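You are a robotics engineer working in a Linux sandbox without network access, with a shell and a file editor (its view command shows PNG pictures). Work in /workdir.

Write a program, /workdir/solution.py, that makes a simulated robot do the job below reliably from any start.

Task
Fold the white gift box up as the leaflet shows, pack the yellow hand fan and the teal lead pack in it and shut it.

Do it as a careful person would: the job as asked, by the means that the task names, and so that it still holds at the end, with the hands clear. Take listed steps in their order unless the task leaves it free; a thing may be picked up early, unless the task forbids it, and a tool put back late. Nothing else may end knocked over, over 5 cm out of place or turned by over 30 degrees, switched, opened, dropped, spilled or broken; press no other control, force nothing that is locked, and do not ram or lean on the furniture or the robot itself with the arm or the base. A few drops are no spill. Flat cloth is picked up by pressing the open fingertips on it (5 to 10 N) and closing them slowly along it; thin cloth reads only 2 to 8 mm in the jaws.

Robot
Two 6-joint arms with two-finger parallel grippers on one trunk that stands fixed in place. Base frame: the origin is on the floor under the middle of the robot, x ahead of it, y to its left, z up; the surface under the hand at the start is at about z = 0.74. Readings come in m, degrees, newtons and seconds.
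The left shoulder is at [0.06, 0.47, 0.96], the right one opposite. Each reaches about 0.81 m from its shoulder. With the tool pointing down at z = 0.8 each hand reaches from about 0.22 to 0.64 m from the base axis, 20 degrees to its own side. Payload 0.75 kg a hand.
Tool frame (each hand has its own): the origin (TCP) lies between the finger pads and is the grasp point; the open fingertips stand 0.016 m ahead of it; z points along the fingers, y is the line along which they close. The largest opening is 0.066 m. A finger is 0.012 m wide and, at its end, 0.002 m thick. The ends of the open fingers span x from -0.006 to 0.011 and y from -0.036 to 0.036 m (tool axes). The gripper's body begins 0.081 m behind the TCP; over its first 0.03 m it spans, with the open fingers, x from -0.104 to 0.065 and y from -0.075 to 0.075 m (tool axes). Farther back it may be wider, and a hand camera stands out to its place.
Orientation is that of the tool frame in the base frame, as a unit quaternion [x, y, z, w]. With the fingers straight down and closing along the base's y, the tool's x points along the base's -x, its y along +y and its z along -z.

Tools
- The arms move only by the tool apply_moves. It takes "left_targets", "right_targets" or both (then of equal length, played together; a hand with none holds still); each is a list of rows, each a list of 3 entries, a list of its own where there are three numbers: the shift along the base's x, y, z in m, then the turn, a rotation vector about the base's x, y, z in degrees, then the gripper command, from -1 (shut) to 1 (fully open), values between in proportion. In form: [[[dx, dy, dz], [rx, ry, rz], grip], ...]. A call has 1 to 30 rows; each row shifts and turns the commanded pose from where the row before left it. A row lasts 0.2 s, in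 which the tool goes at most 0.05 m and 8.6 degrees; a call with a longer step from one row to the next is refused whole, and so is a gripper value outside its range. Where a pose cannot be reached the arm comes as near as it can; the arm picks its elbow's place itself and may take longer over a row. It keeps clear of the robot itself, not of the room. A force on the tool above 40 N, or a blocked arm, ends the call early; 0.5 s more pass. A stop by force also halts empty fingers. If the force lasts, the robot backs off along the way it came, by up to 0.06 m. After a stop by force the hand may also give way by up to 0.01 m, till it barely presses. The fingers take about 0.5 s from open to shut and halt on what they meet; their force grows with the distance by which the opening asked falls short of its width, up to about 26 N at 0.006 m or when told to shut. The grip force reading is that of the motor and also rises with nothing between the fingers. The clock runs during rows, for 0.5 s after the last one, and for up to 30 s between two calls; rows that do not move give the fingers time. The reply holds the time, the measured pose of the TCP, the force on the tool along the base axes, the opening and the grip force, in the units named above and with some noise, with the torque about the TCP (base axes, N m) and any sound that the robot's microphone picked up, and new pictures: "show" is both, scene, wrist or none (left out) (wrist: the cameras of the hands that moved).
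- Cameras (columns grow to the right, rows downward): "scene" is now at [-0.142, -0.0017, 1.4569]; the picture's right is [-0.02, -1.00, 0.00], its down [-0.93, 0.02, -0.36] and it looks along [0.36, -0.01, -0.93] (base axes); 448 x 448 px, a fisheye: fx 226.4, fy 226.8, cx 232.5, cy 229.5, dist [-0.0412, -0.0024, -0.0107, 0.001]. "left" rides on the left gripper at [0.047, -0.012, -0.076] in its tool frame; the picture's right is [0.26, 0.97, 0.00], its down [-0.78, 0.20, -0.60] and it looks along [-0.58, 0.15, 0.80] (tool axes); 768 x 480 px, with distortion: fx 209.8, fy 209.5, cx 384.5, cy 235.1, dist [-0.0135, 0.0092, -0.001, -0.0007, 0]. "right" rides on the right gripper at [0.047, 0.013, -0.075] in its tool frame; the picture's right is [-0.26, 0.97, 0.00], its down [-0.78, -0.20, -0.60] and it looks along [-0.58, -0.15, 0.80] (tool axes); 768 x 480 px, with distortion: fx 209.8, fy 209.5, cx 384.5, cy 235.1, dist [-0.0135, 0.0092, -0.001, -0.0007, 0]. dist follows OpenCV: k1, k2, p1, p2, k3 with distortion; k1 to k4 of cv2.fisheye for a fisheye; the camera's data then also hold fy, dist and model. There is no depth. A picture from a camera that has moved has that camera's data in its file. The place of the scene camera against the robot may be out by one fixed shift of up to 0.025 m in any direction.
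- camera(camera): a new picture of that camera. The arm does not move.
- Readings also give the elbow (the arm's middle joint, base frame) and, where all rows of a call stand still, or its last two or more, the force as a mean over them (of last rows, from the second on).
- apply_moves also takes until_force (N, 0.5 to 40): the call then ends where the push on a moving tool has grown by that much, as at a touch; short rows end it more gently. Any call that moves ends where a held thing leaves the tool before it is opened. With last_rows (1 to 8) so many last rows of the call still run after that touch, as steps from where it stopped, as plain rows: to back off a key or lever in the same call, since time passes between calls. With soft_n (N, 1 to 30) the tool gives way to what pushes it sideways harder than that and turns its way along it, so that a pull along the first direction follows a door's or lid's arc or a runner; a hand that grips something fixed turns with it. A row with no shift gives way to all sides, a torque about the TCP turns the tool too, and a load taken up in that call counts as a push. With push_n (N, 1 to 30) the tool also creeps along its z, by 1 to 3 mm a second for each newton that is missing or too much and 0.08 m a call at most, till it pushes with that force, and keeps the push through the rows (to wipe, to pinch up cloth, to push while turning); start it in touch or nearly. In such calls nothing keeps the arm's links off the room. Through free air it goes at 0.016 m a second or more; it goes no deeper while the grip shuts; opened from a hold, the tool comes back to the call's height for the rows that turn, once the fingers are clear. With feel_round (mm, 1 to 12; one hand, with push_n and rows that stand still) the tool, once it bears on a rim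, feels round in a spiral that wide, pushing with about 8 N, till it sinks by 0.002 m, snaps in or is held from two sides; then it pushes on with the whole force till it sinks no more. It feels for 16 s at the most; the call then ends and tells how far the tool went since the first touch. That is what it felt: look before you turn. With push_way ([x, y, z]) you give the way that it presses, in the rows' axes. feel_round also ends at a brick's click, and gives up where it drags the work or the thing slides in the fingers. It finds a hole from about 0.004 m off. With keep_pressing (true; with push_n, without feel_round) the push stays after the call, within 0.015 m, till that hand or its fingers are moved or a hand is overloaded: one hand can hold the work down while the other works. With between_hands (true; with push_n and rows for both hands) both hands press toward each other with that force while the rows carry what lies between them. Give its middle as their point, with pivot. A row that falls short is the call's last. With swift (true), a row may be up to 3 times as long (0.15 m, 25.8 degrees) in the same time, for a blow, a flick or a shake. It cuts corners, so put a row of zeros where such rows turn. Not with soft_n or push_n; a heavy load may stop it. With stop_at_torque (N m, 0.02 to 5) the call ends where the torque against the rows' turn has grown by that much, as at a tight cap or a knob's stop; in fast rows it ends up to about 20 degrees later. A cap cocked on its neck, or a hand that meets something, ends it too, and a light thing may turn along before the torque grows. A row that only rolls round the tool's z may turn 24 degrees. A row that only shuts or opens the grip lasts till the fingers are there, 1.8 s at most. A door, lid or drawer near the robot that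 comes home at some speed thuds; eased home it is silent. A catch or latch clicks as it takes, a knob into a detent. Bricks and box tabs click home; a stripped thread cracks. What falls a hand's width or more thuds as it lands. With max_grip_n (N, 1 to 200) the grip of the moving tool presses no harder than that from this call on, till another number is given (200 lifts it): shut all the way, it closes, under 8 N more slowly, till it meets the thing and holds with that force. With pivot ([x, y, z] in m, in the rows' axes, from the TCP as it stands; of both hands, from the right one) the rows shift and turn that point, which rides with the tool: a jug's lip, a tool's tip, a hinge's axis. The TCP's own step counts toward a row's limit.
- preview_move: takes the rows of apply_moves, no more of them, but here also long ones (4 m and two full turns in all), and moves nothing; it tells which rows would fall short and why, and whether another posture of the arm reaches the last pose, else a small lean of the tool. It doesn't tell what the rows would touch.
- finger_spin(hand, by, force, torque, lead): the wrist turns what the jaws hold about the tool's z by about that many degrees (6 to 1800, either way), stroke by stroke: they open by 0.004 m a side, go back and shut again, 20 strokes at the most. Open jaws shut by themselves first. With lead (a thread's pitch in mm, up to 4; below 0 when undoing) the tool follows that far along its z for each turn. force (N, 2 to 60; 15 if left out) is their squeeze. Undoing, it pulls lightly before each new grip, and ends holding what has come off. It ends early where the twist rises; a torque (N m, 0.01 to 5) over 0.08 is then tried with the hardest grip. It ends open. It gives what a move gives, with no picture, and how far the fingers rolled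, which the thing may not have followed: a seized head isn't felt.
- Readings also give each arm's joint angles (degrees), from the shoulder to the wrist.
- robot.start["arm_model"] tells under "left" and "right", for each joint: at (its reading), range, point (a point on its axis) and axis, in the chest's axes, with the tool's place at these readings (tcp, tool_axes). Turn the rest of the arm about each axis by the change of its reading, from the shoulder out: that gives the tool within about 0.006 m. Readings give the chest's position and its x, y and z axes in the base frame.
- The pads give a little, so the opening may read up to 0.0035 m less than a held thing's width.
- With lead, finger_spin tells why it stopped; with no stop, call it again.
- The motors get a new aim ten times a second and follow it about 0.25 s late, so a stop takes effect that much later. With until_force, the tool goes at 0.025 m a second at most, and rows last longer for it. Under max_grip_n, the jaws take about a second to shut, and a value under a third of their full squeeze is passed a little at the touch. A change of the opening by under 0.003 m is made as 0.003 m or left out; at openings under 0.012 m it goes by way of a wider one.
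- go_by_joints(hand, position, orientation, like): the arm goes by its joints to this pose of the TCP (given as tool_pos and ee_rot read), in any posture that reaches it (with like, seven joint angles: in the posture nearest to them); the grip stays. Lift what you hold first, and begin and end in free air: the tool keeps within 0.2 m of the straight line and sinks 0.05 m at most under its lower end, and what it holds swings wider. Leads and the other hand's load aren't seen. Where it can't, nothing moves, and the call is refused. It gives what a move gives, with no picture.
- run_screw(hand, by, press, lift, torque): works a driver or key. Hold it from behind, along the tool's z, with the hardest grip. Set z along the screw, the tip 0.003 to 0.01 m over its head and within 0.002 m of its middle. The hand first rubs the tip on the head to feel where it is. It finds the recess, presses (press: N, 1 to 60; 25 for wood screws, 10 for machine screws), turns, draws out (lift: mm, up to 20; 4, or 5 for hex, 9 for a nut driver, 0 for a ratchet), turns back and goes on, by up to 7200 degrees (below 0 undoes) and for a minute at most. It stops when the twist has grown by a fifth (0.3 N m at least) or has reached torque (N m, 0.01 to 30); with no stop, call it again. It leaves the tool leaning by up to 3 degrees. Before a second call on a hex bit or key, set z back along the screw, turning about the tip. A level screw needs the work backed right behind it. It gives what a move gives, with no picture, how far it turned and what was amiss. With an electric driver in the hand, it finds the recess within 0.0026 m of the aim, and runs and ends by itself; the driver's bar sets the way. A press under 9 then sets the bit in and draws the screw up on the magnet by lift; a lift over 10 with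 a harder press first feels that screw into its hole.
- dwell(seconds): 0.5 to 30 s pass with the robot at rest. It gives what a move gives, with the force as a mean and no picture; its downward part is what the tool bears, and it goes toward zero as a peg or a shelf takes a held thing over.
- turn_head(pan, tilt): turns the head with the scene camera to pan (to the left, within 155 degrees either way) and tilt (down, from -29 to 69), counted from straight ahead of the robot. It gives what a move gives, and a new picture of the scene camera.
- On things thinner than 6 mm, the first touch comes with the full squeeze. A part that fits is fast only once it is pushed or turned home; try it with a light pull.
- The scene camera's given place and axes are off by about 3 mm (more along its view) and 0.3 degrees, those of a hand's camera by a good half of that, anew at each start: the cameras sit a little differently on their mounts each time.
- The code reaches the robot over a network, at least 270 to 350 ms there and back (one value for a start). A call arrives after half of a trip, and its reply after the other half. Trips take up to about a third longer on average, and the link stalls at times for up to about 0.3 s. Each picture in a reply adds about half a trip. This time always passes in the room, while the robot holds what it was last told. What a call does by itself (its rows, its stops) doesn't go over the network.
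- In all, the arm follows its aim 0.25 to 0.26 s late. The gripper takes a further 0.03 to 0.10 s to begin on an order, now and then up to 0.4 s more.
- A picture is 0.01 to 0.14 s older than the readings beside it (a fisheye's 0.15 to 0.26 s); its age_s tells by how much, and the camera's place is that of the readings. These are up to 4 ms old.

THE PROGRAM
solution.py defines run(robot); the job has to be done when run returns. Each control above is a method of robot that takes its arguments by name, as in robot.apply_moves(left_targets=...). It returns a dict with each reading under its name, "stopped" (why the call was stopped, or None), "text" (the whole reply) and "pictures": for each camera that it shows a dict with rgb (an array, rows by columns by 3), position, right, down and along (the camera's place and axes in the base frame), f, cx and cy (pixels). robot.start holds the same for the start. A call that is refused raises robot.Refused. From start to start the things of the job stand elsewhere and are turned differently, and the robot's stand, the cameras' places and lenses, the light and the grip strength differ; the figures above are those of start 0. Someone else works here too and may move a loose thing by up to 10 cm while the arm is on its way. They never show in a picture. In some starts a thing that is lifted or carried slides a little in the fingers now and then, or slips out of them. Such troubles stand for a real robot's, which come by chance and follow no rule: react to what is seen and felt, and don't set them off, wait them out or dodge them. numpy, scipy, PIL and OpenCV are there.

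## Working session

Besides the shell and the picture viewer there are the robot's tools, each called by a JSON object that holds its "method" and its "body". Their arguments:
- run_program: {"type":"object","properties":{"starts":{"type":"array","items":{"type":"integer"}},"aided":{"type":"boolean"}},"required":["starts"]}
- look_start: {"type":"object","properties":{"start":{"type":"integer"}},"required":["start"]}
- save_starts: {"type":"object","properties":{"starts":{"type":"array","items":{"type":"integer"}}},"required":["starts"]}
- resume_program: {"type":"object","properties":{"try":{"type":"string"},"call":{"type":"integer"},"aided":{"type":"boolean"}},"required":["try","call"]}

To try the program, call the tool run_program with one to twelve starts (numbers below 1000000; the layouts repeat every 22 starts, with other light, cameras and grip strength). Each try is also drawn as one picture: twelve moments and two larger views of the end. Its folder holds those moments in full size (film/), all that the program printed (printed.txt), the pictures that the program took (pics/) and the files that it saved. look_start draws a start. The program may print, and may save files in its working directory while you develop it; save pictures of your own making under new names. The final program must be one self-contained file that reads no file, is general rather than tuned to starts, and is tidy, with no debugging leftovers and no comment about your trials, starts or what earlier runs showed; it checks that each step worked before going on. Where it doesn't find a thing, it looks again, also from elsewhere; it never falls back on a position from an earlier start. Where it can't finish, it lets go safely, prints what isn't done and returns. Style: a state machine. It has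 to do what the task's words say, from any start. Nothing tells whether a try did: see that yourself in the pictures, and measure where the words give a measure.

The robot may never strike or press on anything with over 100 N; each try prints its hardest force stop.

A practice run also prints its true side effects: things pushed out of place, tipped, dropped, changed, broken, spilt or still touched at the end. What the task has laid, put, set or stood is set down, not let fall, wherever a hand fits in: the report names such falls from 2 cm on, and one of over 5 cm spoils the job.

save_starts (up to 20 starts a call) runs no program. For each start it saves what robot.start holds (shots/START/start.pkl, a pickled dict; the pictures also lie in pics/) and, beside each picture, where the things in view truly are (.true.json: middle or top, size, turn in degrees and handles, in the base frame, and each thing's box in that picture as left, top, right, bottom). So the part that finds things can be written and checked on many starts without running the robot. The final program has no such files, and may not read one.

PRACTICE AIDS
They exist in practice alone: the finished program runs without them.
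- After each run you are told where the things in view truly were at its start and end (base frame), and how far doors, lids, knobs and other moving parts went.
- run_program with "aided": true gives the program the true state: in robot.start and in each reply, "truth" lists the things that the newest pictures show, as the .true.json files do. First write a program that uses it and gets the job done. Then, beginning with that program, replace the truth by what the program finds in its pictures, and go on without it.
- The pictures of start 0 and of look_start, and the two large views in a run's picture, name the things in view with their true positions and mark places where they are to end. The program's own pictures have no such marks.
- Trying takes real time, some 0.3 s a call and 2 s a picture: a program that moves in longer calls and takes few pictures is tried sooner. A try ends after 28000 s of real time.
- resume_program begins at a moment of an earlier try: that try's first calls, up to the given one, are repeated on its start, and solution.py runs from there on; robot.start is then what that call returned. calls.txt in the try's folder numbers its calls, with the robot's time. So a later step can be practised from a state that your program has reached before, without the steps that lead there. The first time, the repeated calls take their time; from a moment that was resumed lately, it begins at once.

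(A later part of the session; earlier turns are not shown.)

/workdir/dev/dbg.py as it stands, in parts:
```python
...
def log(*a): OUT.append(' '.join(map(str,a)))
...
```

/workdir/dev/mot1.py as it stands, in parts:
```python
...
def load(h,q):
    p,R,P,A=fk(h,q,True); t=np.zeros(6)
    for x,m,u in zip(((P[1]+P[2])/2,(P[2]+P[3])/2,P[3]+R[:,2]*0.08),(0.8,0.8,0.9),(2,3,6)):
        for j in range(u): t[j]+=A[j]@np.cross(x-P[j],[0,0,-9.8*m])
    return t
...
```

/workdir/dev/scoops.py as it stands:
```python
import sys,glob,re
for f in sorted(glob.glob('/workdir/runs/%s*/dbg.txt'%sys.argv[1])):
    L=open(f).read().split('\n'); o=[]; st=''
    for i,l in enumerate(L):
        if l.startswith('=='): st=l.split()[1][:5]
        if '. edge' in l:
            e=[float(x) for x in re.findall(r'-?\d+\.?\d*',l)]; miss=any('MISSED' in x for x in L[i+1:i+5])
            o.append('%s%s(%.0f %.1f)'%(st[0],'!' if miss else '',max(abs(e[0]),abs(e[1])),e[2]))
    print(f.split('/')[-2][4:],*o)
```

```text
truly, at the end (base frame, m): white gift box middle [0.39, 0.001, 0.741], turned -91.0 degrees; teal lead pack middle [0.426, 0.056, 0.753], turned -85.0 degrees; white gift box right wall top middle [0.387, -0.116, 0.816], turned to 96.0 degrees (shut 90.0, open 0.0); white gift box left wall top middle [0.392, 0.117, 0.816], turned to 89.2 degrees (shut 90.0, open 0.0); white gift box left outer wall middle [0.392, 0.119, 0.779], turned to 89.7 degrees (shut 90.0, open 0.0); white gift box right outer wall middle [0.387, -0.118, 0.779], turned to 89.7 degrees (shut 90.0, open 0.0); white gift box right lid wing middle [0.389, -0.103, 0.786], turned to 103.0 degrees (shut 90.0, open 0.0); white gift box left inner wall middle [0.392, 0.114, 0.779], turned to 90.2 degrees (shut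 90.0, open 0.0); white gift box left lid wing middle [0.393, 0.097, 0.789], turned to 118.1 degrees (shut 90.0, open 0.0); white gift box right inner wall middle [0.387, -0.113, 0.779], turned to 83.7 degrees (shut 90.0, open 0.0); white gift box lid middle [0.39, 0.001, 0.814], turned to 91.2 degrees (shut 90.0, open 0.0); white gift box back wall middle [0.443, -0.001, 0.779], turned to 91.0 degrees (shut 90.0, open 0.0); white gift box front wall middle [0.336, 0.002, 0.778], turned to 89.3 degrees (shut 90.0, open 0.0); white gift box tuck flap middle [0.338, 0.002, 0.777], turned to 88.4 degrees (shut 90.0, open 0.0); gift box leaflet middle [0.76, -0.001, 0.873], turned -86.0 degrees
truly, parts that move: white gift box right outer wall turns from 90 (shut) to 0 (open) degrees: -0 at the start, -0 to 90.3 on the way, 89.7 at the end; white gift box right wall top turns from 90 (shut) to 0 (open) degrees: 0 at the start, 0 to 97.9 on the way, 96 at the end; white gift box right inner wall turns from 90 (shut) to 0 (open) degrees: 0 at the start, 0 to 107.1 on the way, 83.7 at the end; white gift box right back ear turns from 90 (shut) to 0 (open) degrees: 0 at the start, -72.7 to 151.3 on the way, 89.5 at the end; white gift box right front ear turns from 90 (shut) to 0 (open) degrees: -0 at the start, -76.2 to 162.4 on the way, 89.5 at the end; white gift box right lid wing turns from 90 (shut) to 0 (open) degrees: 0 at the start, 0 to 172 on the way, 103 at the end; white gift box back wall turns from 90 (shut) to 0 (open) degrees: -0 at the start, -0 to 164.9 on the way, 91 at the end; white gift box front wall turns from 90 (shut) to 0 (open) degrees: -0 at the start, -0 to 163.9 on the way, 89.3 at the end
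n316 real 1094 (390, 1, -1.0, 0) back=91 flap=88 front=89 lbe=90 lfe=90 li=90 lo=90 lt=89 lw=118 lid=91 rbe=90 rfe=90 ri=84 ro=90 rt=96 rw=103

start 30: the program ran to its end; ended at 477 s after 198 calls; force stops 0; side effects: gift box right back ear is still touched; gift box left roll is still touched; picture: runs/072_start30/film.png
truly, at the start (base frame, m): white gift box middle [0.296, -0.035, 0.741], turned -106.0 degrees; yellow hand fan middle [0.389, 0.4, 0.774], turned 90.0 degrees; white gift box inside top [0.3, -0.036, 0.742], turned -106.0 degrees; teal lead pack middle [0.542, -0.295, 0.751], turned -152.0 degrees; white gift box right back ear middle [0.343, -0.194, 0.741], turned to 0.0 degrees (shut 90.0, open 0.0); white gift box left outer wall middle [0.34, 0.115, 0.741], turned to -0.0 degrees (shut 90.0, open 0.0); white gift box left wall top middle [0.351, 0.153, 0.741], turned to 0.0 degrees (shut 90.0, open 0.0); white gift box right lid wing middle [0.432, -0.218, 0.741], turned to 0.0 degrees (shut 90.0, open 0.0); white gift box left inner wall middle [0.362, 0.19, 0.741], turned to 0.0 degrees (shut 90.0, open 0.0); white gift box left front ear middle [0.249, 0.124, 0.741], turned to -0.0 degrees (shut 90.0, open 0.0); white gift box right outer wall middle [0.253, -0.185, 0.741], turned to -0.0 degrees (shut 90.0, open 0.0); white gift box left back ear middle [0.421, 0.074, 0.741], turned to 0.0 degrees (shut 90.0, open 0.0); white gift box right wall top middle [0.242, -0.223, 0.741], turned to 0.0 degrees (shut 90.0, open 0.0); white gift box back wall middle [0.384, -0.061, 0.741], turned to -0.0 degrees (shut 90.0, open 0.0); white gift box lid middle [0.47, -0.086, 0.741], turned to -0.0 degrees (shut 90.0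, open 0.0); white gift box right inner wall middle [0.231, -0.261, 0.741], turned to 0.0 degrees (shut 90.0, open 0.0)
truly, at the end (base frame, m): white gift box middle [0.385, 0.0, 0.741], turned -85.0 degrees; yellow hand fan middle [0.417, 0.453, 0.778], turned 0.0 degrees; white gift box inside top [0.389, 0.0, 0.742], turned -85.0 degrees; teal lead pack middle [0.411, -0.377, 0.751], turned 179.0 degrees; white gift box left wall top middle [0.375, 0.116, 0.817], turned to 76.5 degrees (shut 90.0, open 0.0); white gift box right back ear middle [0.425, -0.114, 0.776], turned to 87.6 degrees (shut 90.0, open 0.0); white gift box left inner wall middle [0.375, 0.113, 0.78], turned to 102.8 degrees (shut 90.0, open 0.0); white gift box left outer wall middle [0.375, 0.118, 0.779], turned to 89.7 degrees (shut 90.0, open 0.0); white gift box right front ear middle [0.365, -0.12, 0.777], turned to 86.7 degrees (shut 90.0, open 0.0); white gift box left front ear middle [0.344, 0.113, 0.777], turned to 89.5 degrees (shut 90.0, open 0.0); white gift box left back ear middle [0.404, 0.118, 0.776], turned to 89.5 degrees (shut 90.0, open 0.0); white gift box right outer wall middle [0.399, -0.155, 0.741], turned to 0.4 degrees (shut 90.0, open 0.0); white gift box right lid wing middle [0.496, -0.101, 0.849], turned to 88.8 degrees (shut 90.0, open 0.0); white gift box right wall top middle [0.403, -0.195, 0.742], turned to -0.0 degrees (shut 90.0, open 0.0); white gift box left lid wing middle [0.476, 0.123, 0.849], turned to 80.9 degrees (shut 90.0, open 0.0); white gift box back wall middle [0.438, 0.005, 0.779], turned to 91.2 degrees (shut 90.0, open 0.0)
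truly, parts that move: white gift box right back ear turns from 90 (shut) to 0 (open) degrees: 0 at the start, -72.8 to 153.7 on the way, 87.6 at the end; white gift box left outer wall turns from 90 (shut) to 0 (open) degrees: -0 at the start, -0.2 to 90.2 on the way, 89.7 at the end; white gift box left wall top turns from 90 (shut) to 0 (open) degrees: 0 at the start, -1.6 to 93.3 on the way, 76.5 at the end; white gift box right lid wing turns from 90 (shut) to 0 (open) degrees: 0 at the start, 0 to 172 on the way, 88.8 at the end; white gift box left inner wall turns from 90 (shut) to 0 (open) degrees: 0 at the start, -0.3 to 107.5 on the way, 102.8 at the end; white gift box left front ear turns from 90 (shut) to 0 (open) degrees: -0 at the start, -73.8 to 164.4 on the way, 89.5 at the end; white gift box right outer wall turns from 90 (shut) to 0 (open) degrees: -0 at the start, -0 to 1.5 on the way, 0.4 at the end; white gift box left back ear turns from 90 (shut) to 0 (open) degrees: 0 at the start, -72.8 to 153.3 on the way, 89.5 at the end
<run_path>.Trouble: the left side wall did not click ['body:1484', 'stage:1470', 'side:1140', 'seat_side:1133']
n198 real 688 (385, 0, 5.0, 0) back=91 front=89 lbe=90 lfe=90 li=103 lo=90 lt=76 lw=81 lid=-85 rbe=88 rfe=87 rw=89

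start 31: the program ran to its end; ended at 52 s after 26 calls; force stops 0; side effects: gb fan is still touched; picture: runs/072_start31/film.png
truly, at the start (base frame, m): white gift box middle [0.299, -0.058, 0.741], turned -105.0 degrees; yellow hand fan middle [0.451, 0.248, 0.774], turned -67.0 degrees; white gift box inside top [0.303, -0.059, 0.742], turned -105.0 degrees; teal lead pack middle [0.295, -0.485, 0.751], turned -116.0 degrees; white gift box right back ear middle [0.35, -0.216, 0.741], turned to 0.0 degrees (shut 90.0, open 0.0); white gift box right lid wing middle [0.439, -0.237, 0.741], turned to 0.0 degrees (shut 90.0, open 0.0); white gift box right outer wall middle [0.26, -0.209, 0.741], turned to -0.0 degrees (shut 90.0, open 0.0); white gift box left front ear middle [0.249, 0.1, 0.741], turned to -0.0 degrees (shut 90.0, open 0.0); white gift box left outer wall middle [0.339, 0.093, 0.741], turned to -0.0 degrees (shut 90.0, open 0.0); white gift box right wall top middle [0.25, -0.247, 0.741], turned to 0.0 degrees (shut 90.0, open 0.0); white gift box left wall top middle [0.349, 0.132, 0.741], turned to 0.0 degrees (shut 90.0, open 0.0); white gift box right inner wall middle [0.24, -0.285, 0.741], turned to 0.0 degrees (shut 90.0, open 0.0); white gift box back wall middle [0.388, -0.081, 0.741], turned to -0.0 degrees (shut 90.0, open 0.0); white gift box front wall middle [0.212, -0.035, 0.741], turned to -0.0 degrees (shut 90.0, open 0.0); white gift box left back ear middle [0.421, 0.055, 0.741], turned to 0.0 degrees (shut 90.0, open 0.0); white gift box lid middle [0.474, -0.104, 0.741], turned to -0.0 degrees (shut 90.0, open 0.0)
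truly, at the end (base frame, m): white gift box middle [0.299, -0.058, 0.741], turned -105.0 degrees; yellow hand fan middle [0.449, 0.381, 0.776], turned -17.0 degrees; white gift box inside top [0.303, -0.059, 0.742], turned -105.0 degrees; teal lead pack middle [0.422, -0.374, 0.751], turned -180.0 degrees; white gift box right lid wing middle [0.439, -0.237, 0.741], turned to 0.0 degrees (shut 90.0, open 0.0); white gift box right back ear middle [0.35, -0.216, 0.741], turned to 0.0 degrees (shut 90.0, open 0.0); white gift box left inner wall middle [0.359, 0.17, 0.741], turned to 0.0 degrees (shut 90.0, open 0.0); white gift box right inner wall middle [0.24, -0.285, 0.741], turned to 0.0 degrees (shut 90.0, open 0.0); white gift box right outer wall middle [0.26, -0.209, 0.741], turned to -0.0 degrees (shut 90.0, open 0.0); white gift box left wall top middle [0.349, 0.132, 0.741], turned to 0.0 degrees (shut 90.0, open 0.0); white gift box lid middle [0.474, -0.104, 0.741], turned to -0.0 degrees (shut 90.0, open 0.0); white gift box tuck flap middle [0.558, -0.126, 0.741], turned to -0.0 degrees (shut 90.0, open 0.0); white gift box left outer wall middle [0.339, 0.093, 0.741], turned to -0.0 degrees (shut 90.0, open 0.0); white gift box back wall middle [0.388, -0.081, 0.741], turned to -0.0 degrees (shut 90.0, open 0.0); manual carton middle [0.7, -0.55, 0.795], turned -88.0 degrees; white gift box left back ear middle [0.421, 0.055, 0.741], turned to 0.0 degrees (shut 90.0, open 0.0)
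truly, parts that move: white gift box right back ear turns from 90 (shut) to 0 (open) degrees: 0 at the start, 0 to 0 on the way, 0 at the end; white gift box right lid wing turns from 90 (shut) to 0 (open) degrees: 0 at the start, 0 to 0 on the way, 0 at the end; white gift box right outer wall turns from 90 (shut) to 0 (open) degrees: -0 at the start, -0 to -0 on the way, -0 at the end; white gift box left front ear turns from 90 (shut) to 0 (open) degrees: -0 at the start, -0 to -0 on the way, -0 at the end; white gift box left outer wall turns from 90 (shut) to 0 (open) degrees: -0 at the start, -0 to -0 on the way, -0 at the end; white gift box right wall top turns from 90 (shut) to 0 (open) degrees: 0 at the start, 0 to 0 on the way, 0 at the end; white gift box left wall top turns from 90 (shut) to 0 (open) degrees: 0 at the start, 0 to 0 on the way, 0 at the end; white gift box right inner wall turns from 90 (shut) to 0 (open) degrees: 0 at the start, 0 to 0 on the way, 0 at the end
<run_path>.Trouble: stopped in row 9 (left hand): the held thing left the tool; the commanded pose is now the measured one ['body:1483', 'stage:1470', 'clear_table:1250', 'park:1261', 'bear:1234', 'move:1446', 'move:728']
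n26 real 77 (299, -58, -15.0, 0)

start 32: the program ran to its end; ended at 482 s after 210 calls; force stops 2, the hardest at 40 N; side effects: gift box is still touched; gift box right inner is still touched; picture: runs/072_start32/film.png
truly, at the start (base frame, m): white gift box middle [0.323, 0.002, 0.741], turned -120.0 degrees; yellow hand fan middle [0.339, 0.397, 0.774], turned 154.0 degrees; white gift box inside top [0.327, 0.0, 0.742], turned -120.0 degrees; teal lead pack middle [0.363, -0.354, 0.751], turned -33.0 degrees; white gift box right lid wing middle [0.409, -0.209, 0.741], turned to 0.0 degrees (shut 90.0, open 0.0); white gift box right back ear middle [0.329, -0.164, 0.741], turned to 0.0 degrees (shut 90.0, open 0.0); white gift box right outer wall middle [0.244, -0.133, 0.741], turned to -0.0 degrees (shut 90.0, open 0.0); white gift box lid middle [0.479, -0.089, 0.741], turned to -0.0 degrees (shut 90.0, open 0.0); white gift box back wall middle [0.402, -0.044, 0.741], turned to -0.0 degrees (shut 90.0, open 0.0); white gift box right wall top middle [0.224, -0.167, 0.741], turned to 0.0 degrees (shut 90.0, open 0.0); white gift box right inner wall middle [0.204, -0.201, 0.741], turned to 0.0 degrees (shut 90.0, open 0.0); white gift box tuck flap middle [0.554, -0.133, 0.741], turned to -0.0 degrees (shut 90.0, open 0.0); white gift box front wall middle [0.245, 0.048, 0.741], turned to -0.0 degrees (shut 90.0, open 0.0); white gift box left front ear middle [0.317, 0.168, 0.741], turned to -0.0 degrees (shut 90.0, open 0.0); white gift box left outer wall middle [0.402, 0.137, 0.741], turned to -0.0 degrees (shut 90.0, open 0.0); white gift box right front ear middle [0.175, -0.073, 0.741], turned to -0.0 degrees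 (shut 90.0, open 0.0)
truly, at the end (base frame, m): white gift box middle [0.374, -0.011, 0.741], turned -80.0 degrees; yellow hand fan middle [0.422, 0.454, 0.778], turned 179.0 degrees; white gift box inside top [0.378, -0.011, 0.742], turned -80.0 degrees; teal lead pack middle [0.42, -0.377, 0.751], turned 0.0 degrees; white gift box right inner wall middle [0.402, -0.173, 0.774], turned to 3.8 degrees (shut 90.0, open 0.0); white gift box right wall top middle [0.398, -0.155, 0.809], turned to -135.3 degrees (shut 90.0, open 0.0); white gift box right outer wall middle [0.396, -0.141, 0.776], turned to 69.7 degrees (shut 90.0, open 0.0); white gift box right back ear middle [0.424, -0.121, 0.777], turned to 87.9 degrees (shut 90.0, open 0.0); white gift box left outer wall middle [0.354, 0.105, 0.779], turned to 89.6 degrees (shut 90.0, open 0.0); white gift box back wall middle [0.428, -0.002, 0.779], turned to 88.6 degrees (shut 90.0, open 0.0); white gift box front wall middle [0.319, -0.021, 0.778], turned to 87.3 degrees (shut 90.0, open 0.0); white gift box right front ear middle [0.363, -0.132, 0.778], turned to 87.4 degrees (shut 90.0, open 0.0); white gift box left wall top middle [0.354, 0.103, 0.816], turned to 89.8 degrees (shut 90.0, open 0.0); white gift box right lid wing middle [0.496, -0.107, 0.849], turned to 80.1 degrees (shut 90.0, open 0.0); white gift box lid middle [0.48, 0.007, 0.822], turned to -82.5 degrees (shut 90.0, open 0.0); white gift box left lid wing middle [0.457, 0.119, 0.849], turned to 80.9 degrees (shut 90.0, open 0.0)
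truly, parts that move: white gift box right lid wing turns from 90 (shut) to 0 (open) degrees: 0 at the start, 0 to 172 on the way, 80.1 at the end; white gift box right back ear turns from 90 (shut) to 0 (open) degrees: 0 at the start, -47.8 to 155.9 on the way, 87.9 at the end; white gift box right outer wall turns from 90 (shut) to 0 (open) degrees: -0 at the start, -0.1 to 84.7 on the way, 69.7 at the end; white gift box lid turns from 90 (shut) to 0 (open) degrees: -0 at the start, -140 to -0 on the way, -82.5 at the end; white gift box back wall turns from 90 (shut) to 0 (open) degrees: -0 at the start, -0 to 157.9 on the way, 88.6 at the end; white gift box right wall top turns from 90 (shut) to 0 (open) degrees: 0 at the start, -137.6 to 0.6 on the way, -135.3 at the end; white gift box right inner wall turns from 90 (shut) to 0 (open) degrees: 0 at the start, -14.1 to 12.9 on the way, 3.8 at the end; white gift box tuck flap turns from 90 (shut) to 0 (open) degrees: -0 at the start, -0 to 0.2 on the way, 0.2 at the end
<run_path>.Trouble: stopped in row 3 (right hand): the force on the tool passed its limit at 40 N (the readings are from after the stop); the commanded pose is now the measured one ['body:1484', 'stage:1470', 'side:1138', 'crease_side:1072', 'scoop:866', 'move:1446', 'move:728']
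n210 real 677 (374, -11, 10.0, 0) back=89 front=87 lbe=90 lfe=90 li=90 lo=90 lt=90 lw=81 lid=-82 rbe=88 rfe=87 ri=4 ro=70 rt=-135 rw=80

start 33: the program ran to its end; ended at 684 s after 291 calls; force stops 0; side effects: gb fan does not stay where it was left; picture: runs/072_start33/film.png
truly, at the start (base frame, m): white gift box middle [0.291, 0.08, 0.741], turned -77.0 degrees; yellow hand fan middle [0.433, 0.377, 0.774], turned 113.0 degrees; white gift box inside top [0.295, 0.081, 0.742], turned -77.0 degrees; teal lead pack middle [0.486, -0.211, 0.751], turned 34.0 degrees; white gift box left lid wing middle [0.435, 0.256, 0.741], turned to 0.0 degrees (shut 90.0, open 0.0); white gift box left back ear middle [0.346, 0.236, 0.741], turned to 0.0 degrees (shut 90.0, open 0.0); white gift box lid middle [0.467, 0.121, 0.741], turned to -0.0 degrees (shut 90.0, open 0.0); white gift box back wall middle [0.38, 0.101, 0.741], turned to -0.0 degrees (shut 90.0, open 0.0); white gift box right outer wall middle [0.327, -0.072, 0.741], turned to -0.0 degrees (shut 90.0, open 0.0); white gift box right front ear middle [0.236, -0.077, 0.741], turned to -0.0 degrees (shut 90.0, open 0.0); white gift box left outer wall middle [0.255, 0.232, 0.741], turned to -0.0 degrees (shut 90.0, open 0.0); white gift box right wall top middle [0.336, -0.111, 0.741], turned to 0.0 degrees (shut 90.0, open 0.0); white gift box left wall top middle [0.246, 0.27, 0.741], turned to 0.0 degrees (shut 90.0, open 0.0); white gift box tuck flap middle [0.551, 0.141, 0.741], turned to -0.0 degrees (shut 90.0, open 0.0); white gift box right inner wall middle [0.345, -0.149, 0.741], turned to 0.0 degrees (shut 90.0, open 0.0); white gift box left inner wall middle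 [0.237, 0.309, 0.741], turned to 0.0 degrees (shut 90.0, open 0.0)
truly, at the end (base frame, m): white gift box right wall top middle [0.383, -0.116, 0.816], turned to 96.1 degrees (shut 90.0, open 0.0); white gift box left wall top middle [0.387, 0.117, 0.816], turned to 86.9 degrees (shut 90.0, open 0.0); white gift box right outer wall middle [0.383, -0.118, 0.779], turned to 89.7 degrees (shut 90.0, open 0.0); white gift box right lid wing middle [0.385, -0.103, 0.786], turned to 102.9 degrees (shut 90.0, open 0.0); white gift box left outer wall middle [0.388, 0.119, 0.779], turned to 89.7 degrees (shut 90.0, open 0.0); white gift box left lid wing middle [0.389, 0.106, 0.786], turned to 98.9 degrees (shut 90.0, open 0.0); white gift box right inner wall middle [0.383, -0.113, 0.779], turned to 83.3 degrees (shut 90.0, open 0.0); white gift box left inner wall middle [0.387, 0.114, 0.779], turned to 92.5 degrees (shut 90.0, open 0.0); white gift box lid middle [0.386, 0.001, 0.814], turned to 91.5 degrees (shut 90.0, open 0.0); white gift box back wall middle [0.438, 0.0, 0.779], turned to 90.8 degrees (shut 90.0, open 0.0); white gift box front wall middle [0.332, 0.002, 0.778], turned to 89.4 degrees (shut 90.0, open 0.0); white gift box tuck flap middle [0.334, 0.002, 0.777], turned to 88.2 degrees (shut 90.0, open 0.0); gift box leaflet middle [0.712, 0.063, 0.873], turned -92.0 degrees; manual carton middle [0.7, -0.45, 0.795], turned -88.0 degrees
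truly, parts that move: white gift box left lid wing turns from 90 (shut) to 0 (open) degrees: 0 at the start, 0 to 172 on the way, 98.9 at the end; white gift box left back ear turns from 90 (shut) to 0 (open) degrees: 0 at the start, -73.5 to 153.3 on the way, 89.5 at the end; white gift box lid turns from 90 (shut) to 0 (open) degrees: -0 at the start, -140 to 91.5 on the way, 91.5 at the end; white gift box back wall turns from 90 (shut) to 0 (open) degrees: -0 at the start, -0 to 165.2 on the way, 90.8 at the end; white gift box right outer wall turns from 90 (shut) to 0 (open) degrees: -0 at the start, -0.4 to 90.3 on the way, 89.7 at the end; white gift box right front ear turns from 90 (shut) to 0 (open) degrees: -0 at the start, -74.5 to 160.1 on the way, 89.5 at the end; white gift box left outer wall turns from 90 (shut) to 0 (open) degrees: -0 at the start, -0.1 to 90.3 on the way, 89.7 at the end; white gift box right wall top turns from 90 (shut) to 0 (open) degrees: 0 at the start, -3.3 to 96.6 on the way, 96.1 at the end
n291 real 1003 (385, 1, -1.0, 0) back=91 flap=88 front=89 lbe=90 lfe=90 li=92 lo=90 lt=87 lw=99 lid=92 rbe=90 rfe=90 ri=83 ro=90 rt=96 rw=103
```

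```bash
cd /workdir
for s in 22 23 28; do echo "--- $s"; W=120 dev/sec 072_$s "side left" "side right" | sed -n '/square_bac/,$p' | grep -v '| $' | head -34; done
```

```text
--- 22
#149 square_bac<roll_side r [-1 1 -2] w1.2 | back=89 lbe=86 lo=40 rbe=85
#150 square_bac<roll_side r [-3 0 -2] w1.2 | back=92 lbe=88
#151 roll_side<side l [-1 3 -5] | li=32 lo=84 lt=50
#152 roll_side<side l [1 0 -2] | li=35 lo=87 lt=55
#153 roll_side<side l [0 1 2] | li=40 lo=85 lt=59
#154 roll_side<side l [0 1 0] | li=75 lo=87 lt=52
#155 roll_side<side l [0 0 -1] | box=(380,8,4.0,0) li=92 lt=59
#156 roll_side<side l [-2 -1 -2] | lbe=90 li=97 lo=89 lt=67
#157 roll_side<side l [-2 -1 -2] | lfe=90 li=105 lt=69
#158 seat_side<side l [-2 -3 -3] | li=103
#159 seat_side<side l [-2 -2 -2] w5.9 | li=109 lt=72
#160 seat_side<side l [-5 -2 1] w5.9 | box=(378,8,4.0,0) li=107
#161 seat_side<side l [-3 3 -4] | front=88 rbe=87
#163 seat_side<side l [-2 -2 -1] w5.5 | box=(377,9,4.0,1)
#164 seat_side<side l [-4 -1 8] w5.5 | box=(376,8,5.0,0) lt=74
#165 seat_side<side l [-3 2 -3] | box=(375,8,5.0,0)
#166 seat_side<side l [-1 -1 -2] | li=100
#167 seat_side<side l [0 0 -1] | li=92 lt=76
#168 seat_side<side l [0 0 -1] | li=89
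#169 seat_side<side l [0 0 -1] | li=86 lt=79
--- 23
#170 travel<square_bac | box=(398,9,1.0,0) lt=55
#171 square_bac<roll_side r [-2 -1 -4] w0.7 | box=(399,8,2.0,0) li=33 rbe=80
#172 square_bac<roll_side r [-1 -1 -3] w0.7 | back=89 box=(399,7,1.0,0) lbe=86 lo=48 rbe=86
#173 square_bac<roll_side r [-4 -1 -3] w0.7 | back=92 box=(399,8,1.0,0) lbe=88
#174 roll_side<side l [-1 0 -1] | lbe=90 lfe=90 li=30 lo=89 lt=51
#175 roll_side<side l [1 -1 0] | rbe=88
#176 roll_side<side l [0 -1 1] | li=34 lt=59
 !! 177 stopped in row 5 (left hand): the held thing left the tool; the commanded pose is now the measured one []
#180 roll_side<side l [-1 -1 1] | li=58 lt=64
#181 roll_side<side l [-2 -1 1] | li=78 lt=70
#182 roll_side<side l [-4 -1 0] | li=92 lt=73
#183 roll_side<side l [-3 -2 0] | li=99
#185 seat_side<side l [0 -1 4] w5.6 | box=(398,9,1.0,0) li=107
#187 seat_side<side l [-3 3 0] | box=(397,10,1.0,0)
#189 seat_side<side l [-1 1 2] w5.6 | box=(397,11,1.0,0)
#190 seat_side<side l [-4 0 6] w5.9 | box=(395,10,2.0,0)
#193 seat_side<side l [-2 0 -1] | li=105 lt=75
#195 seat_side<side l [-2 0 -1] | li=103
--- 28
#176 square_bac<roll_side r [0 0 3] w1.0 | rbe=84
#177 square_bac<roll_side r [0 0 3] w1.0 | back=90 box=(383,18,3.0,0) lbe=87 rbe=86
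#178 square_bac<roll_side r [-6 -1 -1] w1.2 | back=92 box=(381,18,2.0,1)
#179 roll_side<side l [3 1 0] | box=(380,18,2.0,1) lbe=90 li=32 lo=89 lt=48
#180 roll_side<side l [2 1 0] | box=(378,17,2.0,0)
#181 roll_side<side l [1 0 2] | box=(376,17,2.0,0) lfe=90 li=38 lt=56
#182 roll_side<side l [2 0 1] | box=(377,17,2.0,0) li=54 lt=66
#183 roll_side<side l [1 0 1] | box=(377,16,2.0,0) li=77 lt=70
#184 roll_side<side l [0 -1 1] | box=(376,16,2.0,0) li=75 lt=88
#185 roll_side<side l [0 -2 1] | box=(377,16,2.0,0) li=80
#186 seat_side<side l [0 -2 2] | box=(376,19,2.0,1) li=82
#187 seat_side<side l [-1 -1 2] w11.6 | box=(375,19,2.0,1) li=85 lt=86
#188 seat_side<side l [-5 -1 6] w11.6 | box=(372,18,3.0,0) li=92 lt=81
#189 seat_side<side l [-1 0 0] | lt=79
#190 seat_side<side l [-1 -1 1] | box=(376,21,1.0,1) li=89
#191 seat_side<side l [2 3 3] w5.8 | back=88 box=(376,21,0.0,2) li=108 lt=73 ro=2
 !! 192 None ['heard: click, click']
#192 seat_side<side l [-5 2 6] w6.0 | box=(372,19,2.0,0) li=92 lt=88 ro=0
#194 seat_side<side l [1 0 1] | box=(372,19,1.0,0)
#195 side r [-2 1 0] | back=90 box=(385,21,1.0,0) rbe=81
 look 199 t459 [388. 15. 1.] err [-2.1 -1.1 -0.5] 221 lid=-82/-83(6) lw=85/81(11) rw=86/81(15)
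```

```bash
cd /workdir; W=150 dev/sec 072_32 "side left" | tail -32; python3 dev/scoops.py 072 | cut -c1-200
```

```text
#171 crease_sid<side l [1 -1 1] | li=21 lo=31 lt=49
#172 crease_sid<side l [1 1 2] | lo=29
#173 roll_side<side l [-3 -1 0] | 
#174 roll_side<side l [-1 2 -1] | li=38 lo=43 lt=55
#175 let_go<roll_side r [0 0 -2] | 
 look 177 t417 [384. -12. 7.] err [-1.2 -0.4 0.8] 146 front=85/85(0) back=69/71(12) lid=-81/-82(1) rbe=81/81(11) rfe=88/87(14)
#178 travel<square_bac | box=(385,-13,6.0,1)
#179 square_bac<roll_side r [0 -1 1] w0.8 | 
#180 square_bac<roll_side r [0 -2 2] w0.8 | back=89 box=(386,-13,6.0,0) lbe=86 lo=45 rbe=86
#181 square_bac<roll_side r [-4 -3 0] w0.8 | box=(383,-10,5.0,0) lo=47 lt=53
#182 roll_side<side l [-1 2 -2] | box=(379,-11,7.0,0) lbe=90 lfe=90 li=33 lo=90 lt=49 rbe=88
#183 roll_side<side l [-1 2 -3] | box=(370,-16,11.0,0) lt=53 rbe=92
#184 roll_side<side l [0 0 1] | box=(371,-15,10.0,0) li=40 lt=60
#185 roll_side<side l [-1 0 0] | box=(370,-15,11.0,0) li=53 lt=73
#186 roll_side<side l [-1 0 -1] | box=(370,-16,11.0,0) li=64 lt=85
#187 roll_side<side l [0 -1 0] | box=(371,-16,11.0,0) li=75 lt=91
#188 roll_side<side l [0 -2 1] | li=80 lt=89
#189 seat_side<side l [0 -1 1] | box=(369,-12,10.0,1) li=82
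#190 seat_side<side l [0 0 2] w9.2 | li=100 lt=75
 !! 191 None ['heard: click, click']
#191 seat_side<side l [-5 1 0] w6.4 | box=(367,-14,11.0,0) li=90 lt=91
#192 seat_side<side l [0 -2 0] | 
#193 seat_side<side l [0 -1 -2] | 
#194 side r [-3 -1 -3] | back=91 box=(375,-13,10.0,0) rbe=82
 look 197 t456 [374. -12. 10.] err [-0.5 -0. 0.3] 223 lid=-82/-82(13) lw=82/81(13) rw=73/80(12)
== side right False 197 t456
#200 hold<side l [1 -2 -1] | 
#203 scoop<crease_sid r [-1 -2 0] | 
 . edge [-1.2 71.9 -0.6]
#204 scoop<crease_sid r [-2 -2 -2] | back=89 box=(374,-12,10.0,0) rbe=87 ri=-14 ro=63 rt=-52
 !! 205 stopped in row 7 (right hand): the force on the tool passed its limit at 40 N (the readings are from after the stop); the commanded pose is no
 !! 208 stopped in row 3 (right hand): the force on the tool passed its limit at 40 N (the readings are from after the stop); the commanded pose is no
start22 w!(64 0.1) w(64 0.3) w(65 0.3) f!(72 -0.8) f(68 -0.9) s(72 0.4)
start23 w!(64 -1.6) w(61 -0.6) w!(64 -1.1) w(62 -1.1) f!(72 -1.0) f(70 -0.8) s!(72 -1.0) s(72 -0.8)
start24 w!(65 -0.9) w(43 -0.5) w(65 -1.0) f(74 0.1) s(72 -0.6) s(72 -0.9)
start25 w!(65 -1.6) w(62 -1.5) w!(65 -1.0) w(61 -1.0) f!(70 -2.8) f(67 -2.7) s(71 -0.9) s!(73 -0.7) s(73 -1.0)
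start26 w!(65 -0.2) w(63 -0.1) w!(64 0.3) w(62 -0.0) f!(74 0.2) f(70 0.2) s(72 -0.0)
start27 w!(66 -0.6) w(56 -0.1) w(67 -0.8) f(76 -0.9) s(72 -0.5) s(72 -0.4)
start28 w!(66 0.6) w(65 0.1) w!(65 -0.4) w(62 -0.6) f!(73 0.3) f(69 0.3) s(74 -0.2) s(72 0.4)
start29 w!(65 0.8) w!(63 0.7) w(62 0.9) w!(63 0.2) w(61 0.4) f!(72 0.8) f!(70 0.7) f(69 0.6) s!(71 0.4) s(70 0.6) s(72 0.7)
start30 w!(65 -0.9) w(63 -0.8) w!(65 -1.5) w(62 -1.2) f!(72 -0.4) f(69 -0.5) s!(72 -1.1) s(71 -1.1)
start31
start32 w!(66 -0.6) w(61 -0.8) w(65 -0.4) f!(71 -1.2) f!(70 -1.3) f(63 -1.0) s(72 -0.3) s(72 -0.6)
start33 w!(65 0.5) w(64 0.3) w!(62 -0.1) w(60 -0.0) f!(70 -0.3) f(68 -0.3) s(72 0.0) s(72 -0.0)
```

```bash
cd /workdir; for s in 24 25 27; do echo "--- $s"; W=150 dev/sec 072_$s "fold_wings" | sed 's/fan=([^)]*)//; s/pack=([^)]*)//' | grep -v '| *$'; done
```

```text
--- 24
== fold_wings 216 t520
#219 fold_wings l [1 2 -1] w4.6 r [2 4 -2] w3.2 | back=91 box=(384,-3,0.0,0)  lid=-69 lw=172  rw=172
#220 fold_wings l [1 1 -1] w4.6 r [3 4 -2] w3.2 | box=(382,6,0.0,0)  
#221 fold_wings l [3 2 -1] w4.6 r [5 4 1] w3.4 | box=(383,7,1.0,0)  lid=-35 
== swing_lid 221 t536
#222 unclamp_wi<swing_lid l [0 -1 -1] | box=(383,8,0.0,0)  lw=102 
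 look 224 t539 [384. 5. -0.] err [-2.7 0.3 -0.2] 364 lid=-35/-35(12)
#225 swing_lid l [-2 0 -3] | box=(382,8,0.0,0)  front=90
#226 settle<swing_lid l [0 0 -1] | box=(382,8,0.0,1)  
#228 unclamp_wi<swing_lid r [0 0 2] | box=(383,9,1.0,0)   rw=104
#230 swing_lid r [-3 2 -4] | box=(382,9,1.0,1)  flap=2 lid=-38  ri=84
#231 swing_lid l [0 -2 -1] w0.9 | box=(384,8,0.0,0)  flap=17 lid=-14 
#232 swing_lid l [-1 -2 -1] w0.9 |  flap=47 lid=6
#233 swing_lid l [-2 -2 -1] w0.9 |  flap=72 lid=19
#234 swing_lid l [-2 -2 -1] w0.9 | flap=95 lid=26
#235 swing_lid l [-2 -2 -2] w0.9 |  flap=73 lid=19
#236 swing_lid l [-2 -2 -2] w0.9 | box=(383,8,0.0,0) flap=57 lid=13 
#237 swing_lid l [-1 -1 -1] | flap=49 lid=3
== tuck_flap 237 t572
 look 240 t572 [383. 5. -0.] err [-3.7 0.4 -0.3] 409 lid=4/3(66) flap=47/49(0)
#241 tuck_flap l [0 -1 19] |  rt=97
#243 tuck_flap l [1 -1 3] | flap=60 lid=5
#244 tuck_flap l [-1 -1 2] | flap=66 lid=15
#245 tuck_flap l [2 -2 11] | flap=70 lid=21
#246 tuck_flap l [5 -4 27] | back=85 box=(384,8,0.0,0)  lid=28 
#247 tuck_flap l [15 -3 44] | box=(385,7,0.0,0)  flap=82 lid=18 
#248 tuck_flap l [17 -4 42] | box=(386,7,-1.0,0)  flap=77 lid=23 
 . roof 104.07138556541717 83.04306339061257
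#249 tuck_flap l [4 0 2] | flap=79 lid=34
 . roof 115.50741453681432 86.40470536124708
#250 tuck_flap l [3 -1 3] | back=87 flap=82 lid=44
 . roof 129.81849844386446 87.15821612760178
#251 tuck_flap l [4 0 1] | flap=99 lid=51
 . roof 148.04755737416357 99.61154815947035
#252 tuck_flap l [-3 -5 14] | back=90 flap=53 lid=60 
#254 tuck_flap l [-3 -2 -1] | lid=76
#255 tuck_flap l [-2 -1 -1] | lid=84
#256 tuck_flap l [-2 -1 4] | lid=86 
#257 tuck_flap l [-2 0 1] | flap=49 lid=88 
#259 tuck_flap l [2 0 0] |  flap=42 lid=53 
#260 travel<tuck_flap | lid=38
 look 265 t629 [389. 3. -1.] err [-0.9 -0.9 -0.3] 595 
--- 25
== fold_wings 254 t608
#257 fold_wings l [1 3 -1] w3.4 r [2 0 0] w4.9 | back=91 box=(392,6,2.0,0)  lid=-69 lw=172  rw=172
#258 fold_wings l [1 3 -2] w3.4 r [2 1 1] w4.9 | box=(382,-4,0.0,0)  
#259 fold_wings l [3 2 0] w3.4 r [2 1 2] w4.9 | box=(383,-4,-1.0,0)  lid=-36 
== swing_lid 259 t624
#260 unclamp_wi<swing_lid l [0 -1 1] | lw=101
 look 262 t627 [382. -1. -1.] err [-3. 0.8 0.6] 391 lid=-35/-36(16)
#263 swing_lid l [-1 -1 -2] |  front=90 
#264 swing_lid l [1 1 -1] w0.8 | box=(382,-4,-1.0,0) 
#265 unclamp_wi<swing_lid r [0 0 1] | box=(383,-4,-1.0,0)   rw=104
#267 swing_lid r [-2 2 -4] | box=(382,-3,0.0,1)  flap=2 lid=-39 
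#268 swing_lid l [0 -1 2] w1.1 | box=(384,-4,-1.0,0)  flap=17 lid=-14 
#269 swing_lid l [-1 -1 1] w0.8 | box=(384,-5,-1.0,0)  flap=47 lid=6
#270 swing_lid l [-1 -1 0] w0.8 | box=(384,-5,-2.0,0)  flap=72 lid=18 
#271 swing_lid l [-2 -1 -1] w0.8 |  flap=95 lid=26 
#272 swing_lid l [-2 -1 0] w0.8 | box=(384,-5,-1.0,0)  flap=73 lid=18 
#273 swing_lid l [-2 -1 -1] w0.8 | flap=56 lid=13
#274 swing_lid l [0 -1 1] |  flap=49 lid=3
== tuck_flap 274 t658
 look 277 t658 [384. -4. -1.] err [-2.3 -1.4 0.4] 411 lid=3/3(77) flap=50/49(15)
#278 tuck_flap l [0 -1 15] |  ri=85 rt=95
#281 tuck_flap l [1 -1 4] |  lid=5
#282 tuck_flap l [4 0 10] |  lid=20
#283 tuck_flap l [5 -2 22] | back=84  flap=51 lid=29
#284 tuck_flap l [13 -3 37] | box=(384,-5,-2.0,0) flap=63 lid=20 
#285 tuck_flap l [16 -3 37] | box=(384,-5,-1.0,0)  flap=66 lid=18
 . roof 98.73470512546086 92.86359545956671
#286 tuck_flap l [4 0 3] | back=89  flap=72 lid=24
 . roof 112.04504342683387 94.60126653204799
 !! 287 stopped in row 6 (left hand): the held thing left the tool; the commanded pose is now the measured one []
#290 tuck_flap l [6 3 -1] | back=91 box=(392,-9,-5.0,0)  flap=26 lid=46 
 . roof 135.47723997476524 102.17421135615001
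#291 tuck_flap l [12 2 5] | box=(396,-11,-7.0,2)  flap=-5 lid=65 
 . roof 152.2745975797517 124.51121053472278
#292 tuck_flap l [3 -2 5] | box=(396,-11,-8.0,0)  flap=8 lid=62 
#294 tuck_flap l [0 -1 0] |  flap=-20 lid=75
#295 tuck_flap l [0 -1 -2] |  flap=-34 lid=85
#296 tuck_flap l [0 0 1] |  flap=-38 lid=88
#299 tuck_flap l [3 0 2] | box=(396,-10,-8.0,0)  flap=-4 lid=54 
#300 travel<tuck_flap | lid=38
 look 305 t721 [398. -8. -8.] err [-0.5 -0.4 0.7] 492 
--- 27
== fold_wings 233 t568
#235 fold_wings l [3 3 0] w3.5 r [3 2 0] w4.9 | back=91 box=(377,-5,1.0,0)  lid=-69 lw=172  rw=172
#236 fold_wings l [3 3 1] w3.5 r [4 3 1] w4.9 | box=(378,-3,0.0,0)  
#237 fold_wings l [4 3 1] w3.5 r [5 2 2] w4.9 | box=(379,-2,0.0,0)  lid=-36 
== swing_lid 237 t582
#238 unclamp_wi<swing_lid l [2 0 2] | box=(380,-2,0.0,0)  lw=101 
 look 240 t586 [387. 0. -0.] err [ 0.8 0.6 -0.4] 366 lid=-34/-36(14)
#241 swing_lid l [0 0 2] | box=(379,-2,0.0,0)  front=90 lt=86
#242 swing_lid l [0 1 0] w0.8 | box=(379,-2,-1.0,0)  
#243 unclamp_wi<swing_lid r [2 -2 1] | box=(380,-1,-1.0,0)   rw=104
#244 swing_lid r [1 -2 0] | box=(380,-2,-1.0,0)  
#245 swing_lid r [-2 2 -3] | box=(379,-1,0.0,0)  flap=2 lid=-38  ri=87
#246 swing_lid l [1 -1 2] w0.8 | box=(379,-2,0.0,0)  flap=20 lid=-17 ri=85
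#247 swing_lid l [0 -1 2] w0.8 |  flap=51 lid=2
#248 swing_lid l [0 0 1] w0.8 |  flap=77 lid=15 
#249 swing_lid l [0 0 0] w0.8 |  flap=100 lid=23
#250 swing_lid l [0 0 0] w0.8 |  flap=77 lid=16 
#251 swing_lid l [-1 0 0] w0.8 |  flap=60 lid=10
#252 swing_lid l [1 -1 -1] |  flap=51 lid=-1
== tuck_flap 252 t617
 look 255 t617 [384. -1. -1.] err [-1.6 -0.7 -0.9] 400 lid=-1/-1(60) flap=47/51(0)
```

```bash
cd /workdir; W=170 dev/sec 072_33 "pack" | grep -E "==|fan=|pack=|seen|width|!!" | sed 's/[lr] \[[^]]*\]//g; s/ [lr][a-z]*=[-0-9]*//g' | cut -c1-130 | awk 'NR<34 || /lid|tuck/' | tail -52; echo; W=170 dev/sec 072_31 "clear" | tail -12
```

```text
#224 bear<pack  w22.6 | pack=(419,-376,763,0,1)
#225 travel<pack | pack=(387,54,848,94,0)
#226 bear<pack  w22.6 | pack=(386,54,764,95,0)
#227 bear<pack  w22.6 | pack=(386,54,753,95,0)
#230 pack  | pack=(413,60,753,103,0)
== pack <<run_path>.Thing object at 0x7fca20313c50> 232 t551
 . seen hand fan [418.1 453.8 179.3] 2.2316215669828363 -0.7399999999999807
 . width 33.7
#238 bear<pack  w33.7 | fan=(408,459,787,-180,1)
#239 travel<pack | fan=(386,6,871,95,0)
#240 settle<travel  w33.7 | fan=(388,6,872,95,1)
#241 bear<pack  w33.7 | fan=(383,5,784,95,0)
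#242 bear<pack  w33.7 | fan=(383,5,776,95,0)
#243 pack  | fan=(383,5,776,95,1)
== fold_wings 245 t581
#247 fold_wings  w3.7  w4.8 | back=91 box=(389,2,4.0,0) fan=(384,1,778,95,5) pack=(413,58,753,104,0)
#248 fold_wings  w3.7  w4.8 | box=(385,1,0.0,0) fan=(380,-1,780,92,7) pack=(413,56,753,101,0)
#249 fold_wings  w3.7  w4.8 | box=(384,2,1.0,1) fan=(379,1,779,92,5) pack=(411,57,754,101,1)
== swing_lid 249 t595
#250 unclamp_wi<swing_lid  | box=(384,2,1.0,0) fan=(379,0,779,92,6) pack=(409,57,753,102,0)
#253 swing_lid  | box=(383,2,1.0,0) fan=(379,1,778,92,4) front=90
#254 swing_lid  w1.1 | box=(382,2,0.0,0) fan=(378,2,778,91,3) pack=(409,57,753,101,0)
#255 unclamp_wi<swing_lid  | box=(383,2,0.0,0) fan=(379,1,778,91,5) pack=(409,58,753,102,0)
#256 swing_lid  | box=(384,2,0.0,0) fan=(379,1,778,91,4) pack=(410,58,753,102,0)
#257 swing_lid  | box=(383,2,1.0,0) fan=(378,0,780,92,6) flap=2 pack=(409,58,754,102,0)
#258 swing_lid  w1.1 | box=(384,2,0.0,0) fan=(379,1,778,91,5) flap=16 pack=(410,57,753,102,0)
#259 swing_lid  w1.1 | box=(384,1,0.0,0) fan=(380,0,779,91,5) flap=45 pack=(411,57,754,101,0)
#260 swing_lid  w1.1 | box=(385,1,-1.0,0) fan=(380,-1,779,90,6) flap=70 pack=(412,56,753,101,0)
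#261 swing_lid  w1.1 | box=(386,1,-1.0,0) fan=(382,0,779,90,5) flap=92 pack=(413,55,754,100,0)
#262 swing_lid  w1.1 | fan=(382,0,778,90,5) flap=68 pack=(413,56,754,100,0)
#263 swing_lid  w1.1 | fan=(381,-1,779,90,5) flap=52 pack=(413,56,753,100,0)
#264 swing_lid  | fan=(381,-2,780,90,7) flap=47
== tuck_flap 264 t629
#268 tuck_flap  | fan=(381,0,778,90,4)
#269 settle<tuck_flap  | fan=(381,-1,779,90,6)
#270 tuck_flap  | box=(385,1,-1.0,0) fan=(381,0,778,90,5)
#271 tuck_flap  | fan=(381,-1,779,90,5) flap=49 pack=(413,55,753,100,0)
#272 tuck_flap  | fan=(381,0,778,90,4) flap=56
#273 tuck_flap  | fan=(381,-1,779,90,5) flap=74
#274 tuck_flap  | back=89 fan=(381,-1,778,90,5) flap=98
#275 tuck_flap  | back=87 box=(386,0,-1.0,0) fan=(381,-2,779,90,7) flap=113
#276 tuck_flap  | fan=(381,-1,779,90,6)
#277 tuck_flap  | fan=(381,0,778,90,5)
#278 tuck_flap  | fan=(382,0,778,90,4)
#279 tuck_flap  | back=91 box=(385,0,-1.0,0) fan=(381,-2,780,90,7) flap=105
#280 tuck_flap  | fan=(381,-1,779,90,6)
#281 tuck_flap  | fan=(381,-2,780,90,7) flap=101
#282 tuck_flap  | fan=(381,0,778,90,4) flap=93
#283 tuck_flap  | fan=(381,0,778,90,5) flap=88
#284 tuck_flap  | fan=(381,-1,779,90,6)
#286 tuck_flap  | box=(385,1,-1.0,0) pack=(413,56,753,100,0)
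#287 travel<tuck_flap | fan=(381,0,778,90,4)

 . width 22.4
#14 bear<park r [-3 0 -3] w22.4 | pack=(292,-485,764,-116,1)
#15 bear<park r [0 0 -2] w22.4 | pack=(420,-376,766,-180,0)
#16 bear<park r [2 -2 1] w22.4 | pack=(423,-374,755,-180,1)
#17 park<clear_tabl r [1 -2 -1] | pack=(422,-374,751,-180,0)
#18 park<clear_tabl r [0 -1 -2] | 
 . seen hand fan [450.5 250.9 292.1] 0.8718314951782725 -1.4999999999999432
#21 take<park l [1 1 0] | 
#22 take<park l [-1 0 -3] w33.3 | fan=(450,247,774,-68,0)
 . width 33.300000000000004
#23 bear<park l [-1 -1 -1] w33.3 | fan=(450,246,791,-67,0)
 !! 24 stopped in row 9 (left hand): the held thing left the tool; the commanded pose is now the measured one []
```

```bash
cd /workdir; python3 - <<'E'
import pickle,numpy as np
for s in (24,25,27,28,29,33,30,32):
    L=pickle.load(open(f'runs/072_start{s}/log.pkl','rb'))
    out=[];last=None
    for l in L:
        t=[t for t in (l['r'].get('truth') or []) if 'fan' in t['name']]
        if t:
            t=t[0]; v=(l['tag'].split('<')[0][:6],tuple(round(c*1000) for c in t['centre']),round(t['yaw']),t.get('tilt'))
            out.append((l['n'],)+v)
    i=max([k for k,o in enumerate(out) if o[2][2]>800] or [len(out)-40])
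    print(s,'set',out[i+3][2:], 'end',out[-1][2:],'tilts',''.join(str(min(9,int(o[4] or 0))) for o in out[i+3:]))
print(t)
E
grep -n "stay" -r runs/072_start33/*.txt | head -3; ls runs/072_start33
```

```text
24 set ((380, -4, 780), 91, 7) end ((375, 11, 776), 89, 1) tilts 7444511111111111111111111111111111111111111111111111
25 set ((386, 13, 779), 93, 6) end ((392, 0, 776), 80, 0) tilts 667466566744454776474455744546744575564875610320000000
27 set ((370, -4, 777), 92, 3) end ((374, -3, 778), 91, 5) tilts 3544568475774567457777455
28 set ((377, 36, 776), 91, 1) end ((378, 11, 776), 89, 1) tilts 111116464476434476856564565765674444674764330111111
29 set ((380, 10, 780), 84, 7) end ((380, 8, 776), 88, 1) tilts 77771111111134757444677566764554764565456664441111111
33 set ((383, 5, 776), 95, 1) end ((381, -1, 779), 90, 6) tilts 111157567443546556555775546554557654767456464446
30 set ((417, 453, 778), 0, 7) end ((417, 453, 778), 0, 7) tilts 7777777777777777777777777777777777777
32 set ((422, 454, 778), 179, 7) end ((422, 454, 778), 179, 7) tilts 7777777777777777777777777777777777777
{'name': 'yellow hand fan', 'centre': [0.422, 0.454, 0.778], 'size': [0.188, 0.06, 0.067], 'yaw': 179.0, 'tilt': 7, 'foot_top_z': [0.732, 0.823]}
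calls.txt
dbg.txt
film
film.png
log.pkl
pics
printed.txt
solution.py
```

```bash
cd /workdir; ls runs/072_start33/pics | tail -30 | tr '\n' ' '; ls shots | head -30 | tr '\n' ' '; python3 - <<'E'
import json,glob,cv2,numpy as np
ims=[]
c=[]
for f in glob.glob('/workdir/shots/*/pics/*left*.true.json'):
    J=json.load(open(f)); J=J if isinstance(J,list) else J.get('things',J)
    for t in J:
        if 'fan' in t['name']:
            b=t.get('box') or t.get('bbox') or [v for k,v in t.items() if 'box' in k or 'pix' in k][0]; c.append(((b[2]-b[0])*(b[3]-b[1]),f,b))
print(len(c))
import pickle
out=[]
for s in (22,23,26,30,32,33,29,25):
    L=pickle.load(open(f'/workdir/runs/072_start{s}/log.pkl','rb'))
    for l in L:
        p=l['r']['pictures'].get('left')
        if p is None or 'yellow hand fan' not in l['tt']: continue
        im=np.asarray(p['rgb']).astype(float); m=(im[...,0]>1.1*im[...,1]*0.9)&(im[...,2]<0.55*im[...,1])&(im[...,1]>90)
        d=np.array(l['tt']['yellow hand fan']['centre'])-np.array(p['position']); el=np.degrees(np.arctan2(-d[2],np.hypot(d[0],d[1])))
        if m.sum()>1500: out.append((round(el),int(m.sum()),s,l['n'],p['rgb'],m))
out.sort(key=lambda o:o[0]); print([o[:4] for o in out[:12]])
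for o in out[:5]+out[-1:]:
    y,x=np.nonzero(o[5]); cx,cy=int(np.median(x)),int(np.median(y)); im=cv2.getRectSubPix(np.ascontiguousarray(o[4]),(200,160),(cx,cy)); ims.append(cv2.resize(im,None,fx=1.7,fy=1.7,interpolation=cv2.INTER_CUBIC))
cv2.imwrite('/workdir/v.png',np.vstack([np.hstack(ims[:3]),np.hstack(ims[3:6])])[...,::-1])
E
```

```text
199_right.json 199_right.png 221_left.json 221_left.png 222_right.json 222_right.png 258_left.json 258_left.png 259_right.json 259_right.png 263_right.json 263_right.png 278_left.json 278_left.png 295_scene.json 295_scene.png 296_left.json 296_left.png 309_scene.json 309_scene.png 310_left.json 310_left.png 311_right.json 311_right.png 334_left.json 334_left.png 335_right.json 335_right.png 336_scene.json 336_scene.png 0 1 10 11 12 13 14 15 16 17 18 19 2 20 21 3 4 5 6 7 8 9 22
[(26, 2532, 29, 9), (30, 10348, 30, 8), (32, 2490, 26, 8), (33, 1660, 30, 54), (34, 3191, 22, 7), (34, 2158, 22, 8), (34, 8562, 32, 8), (34, 2718, 29, 55), (35, 9575, 33, 9), (35, 7357, 29, 7), (35, 2256, 25, 8), (36, 6810, 22, 41)]
```

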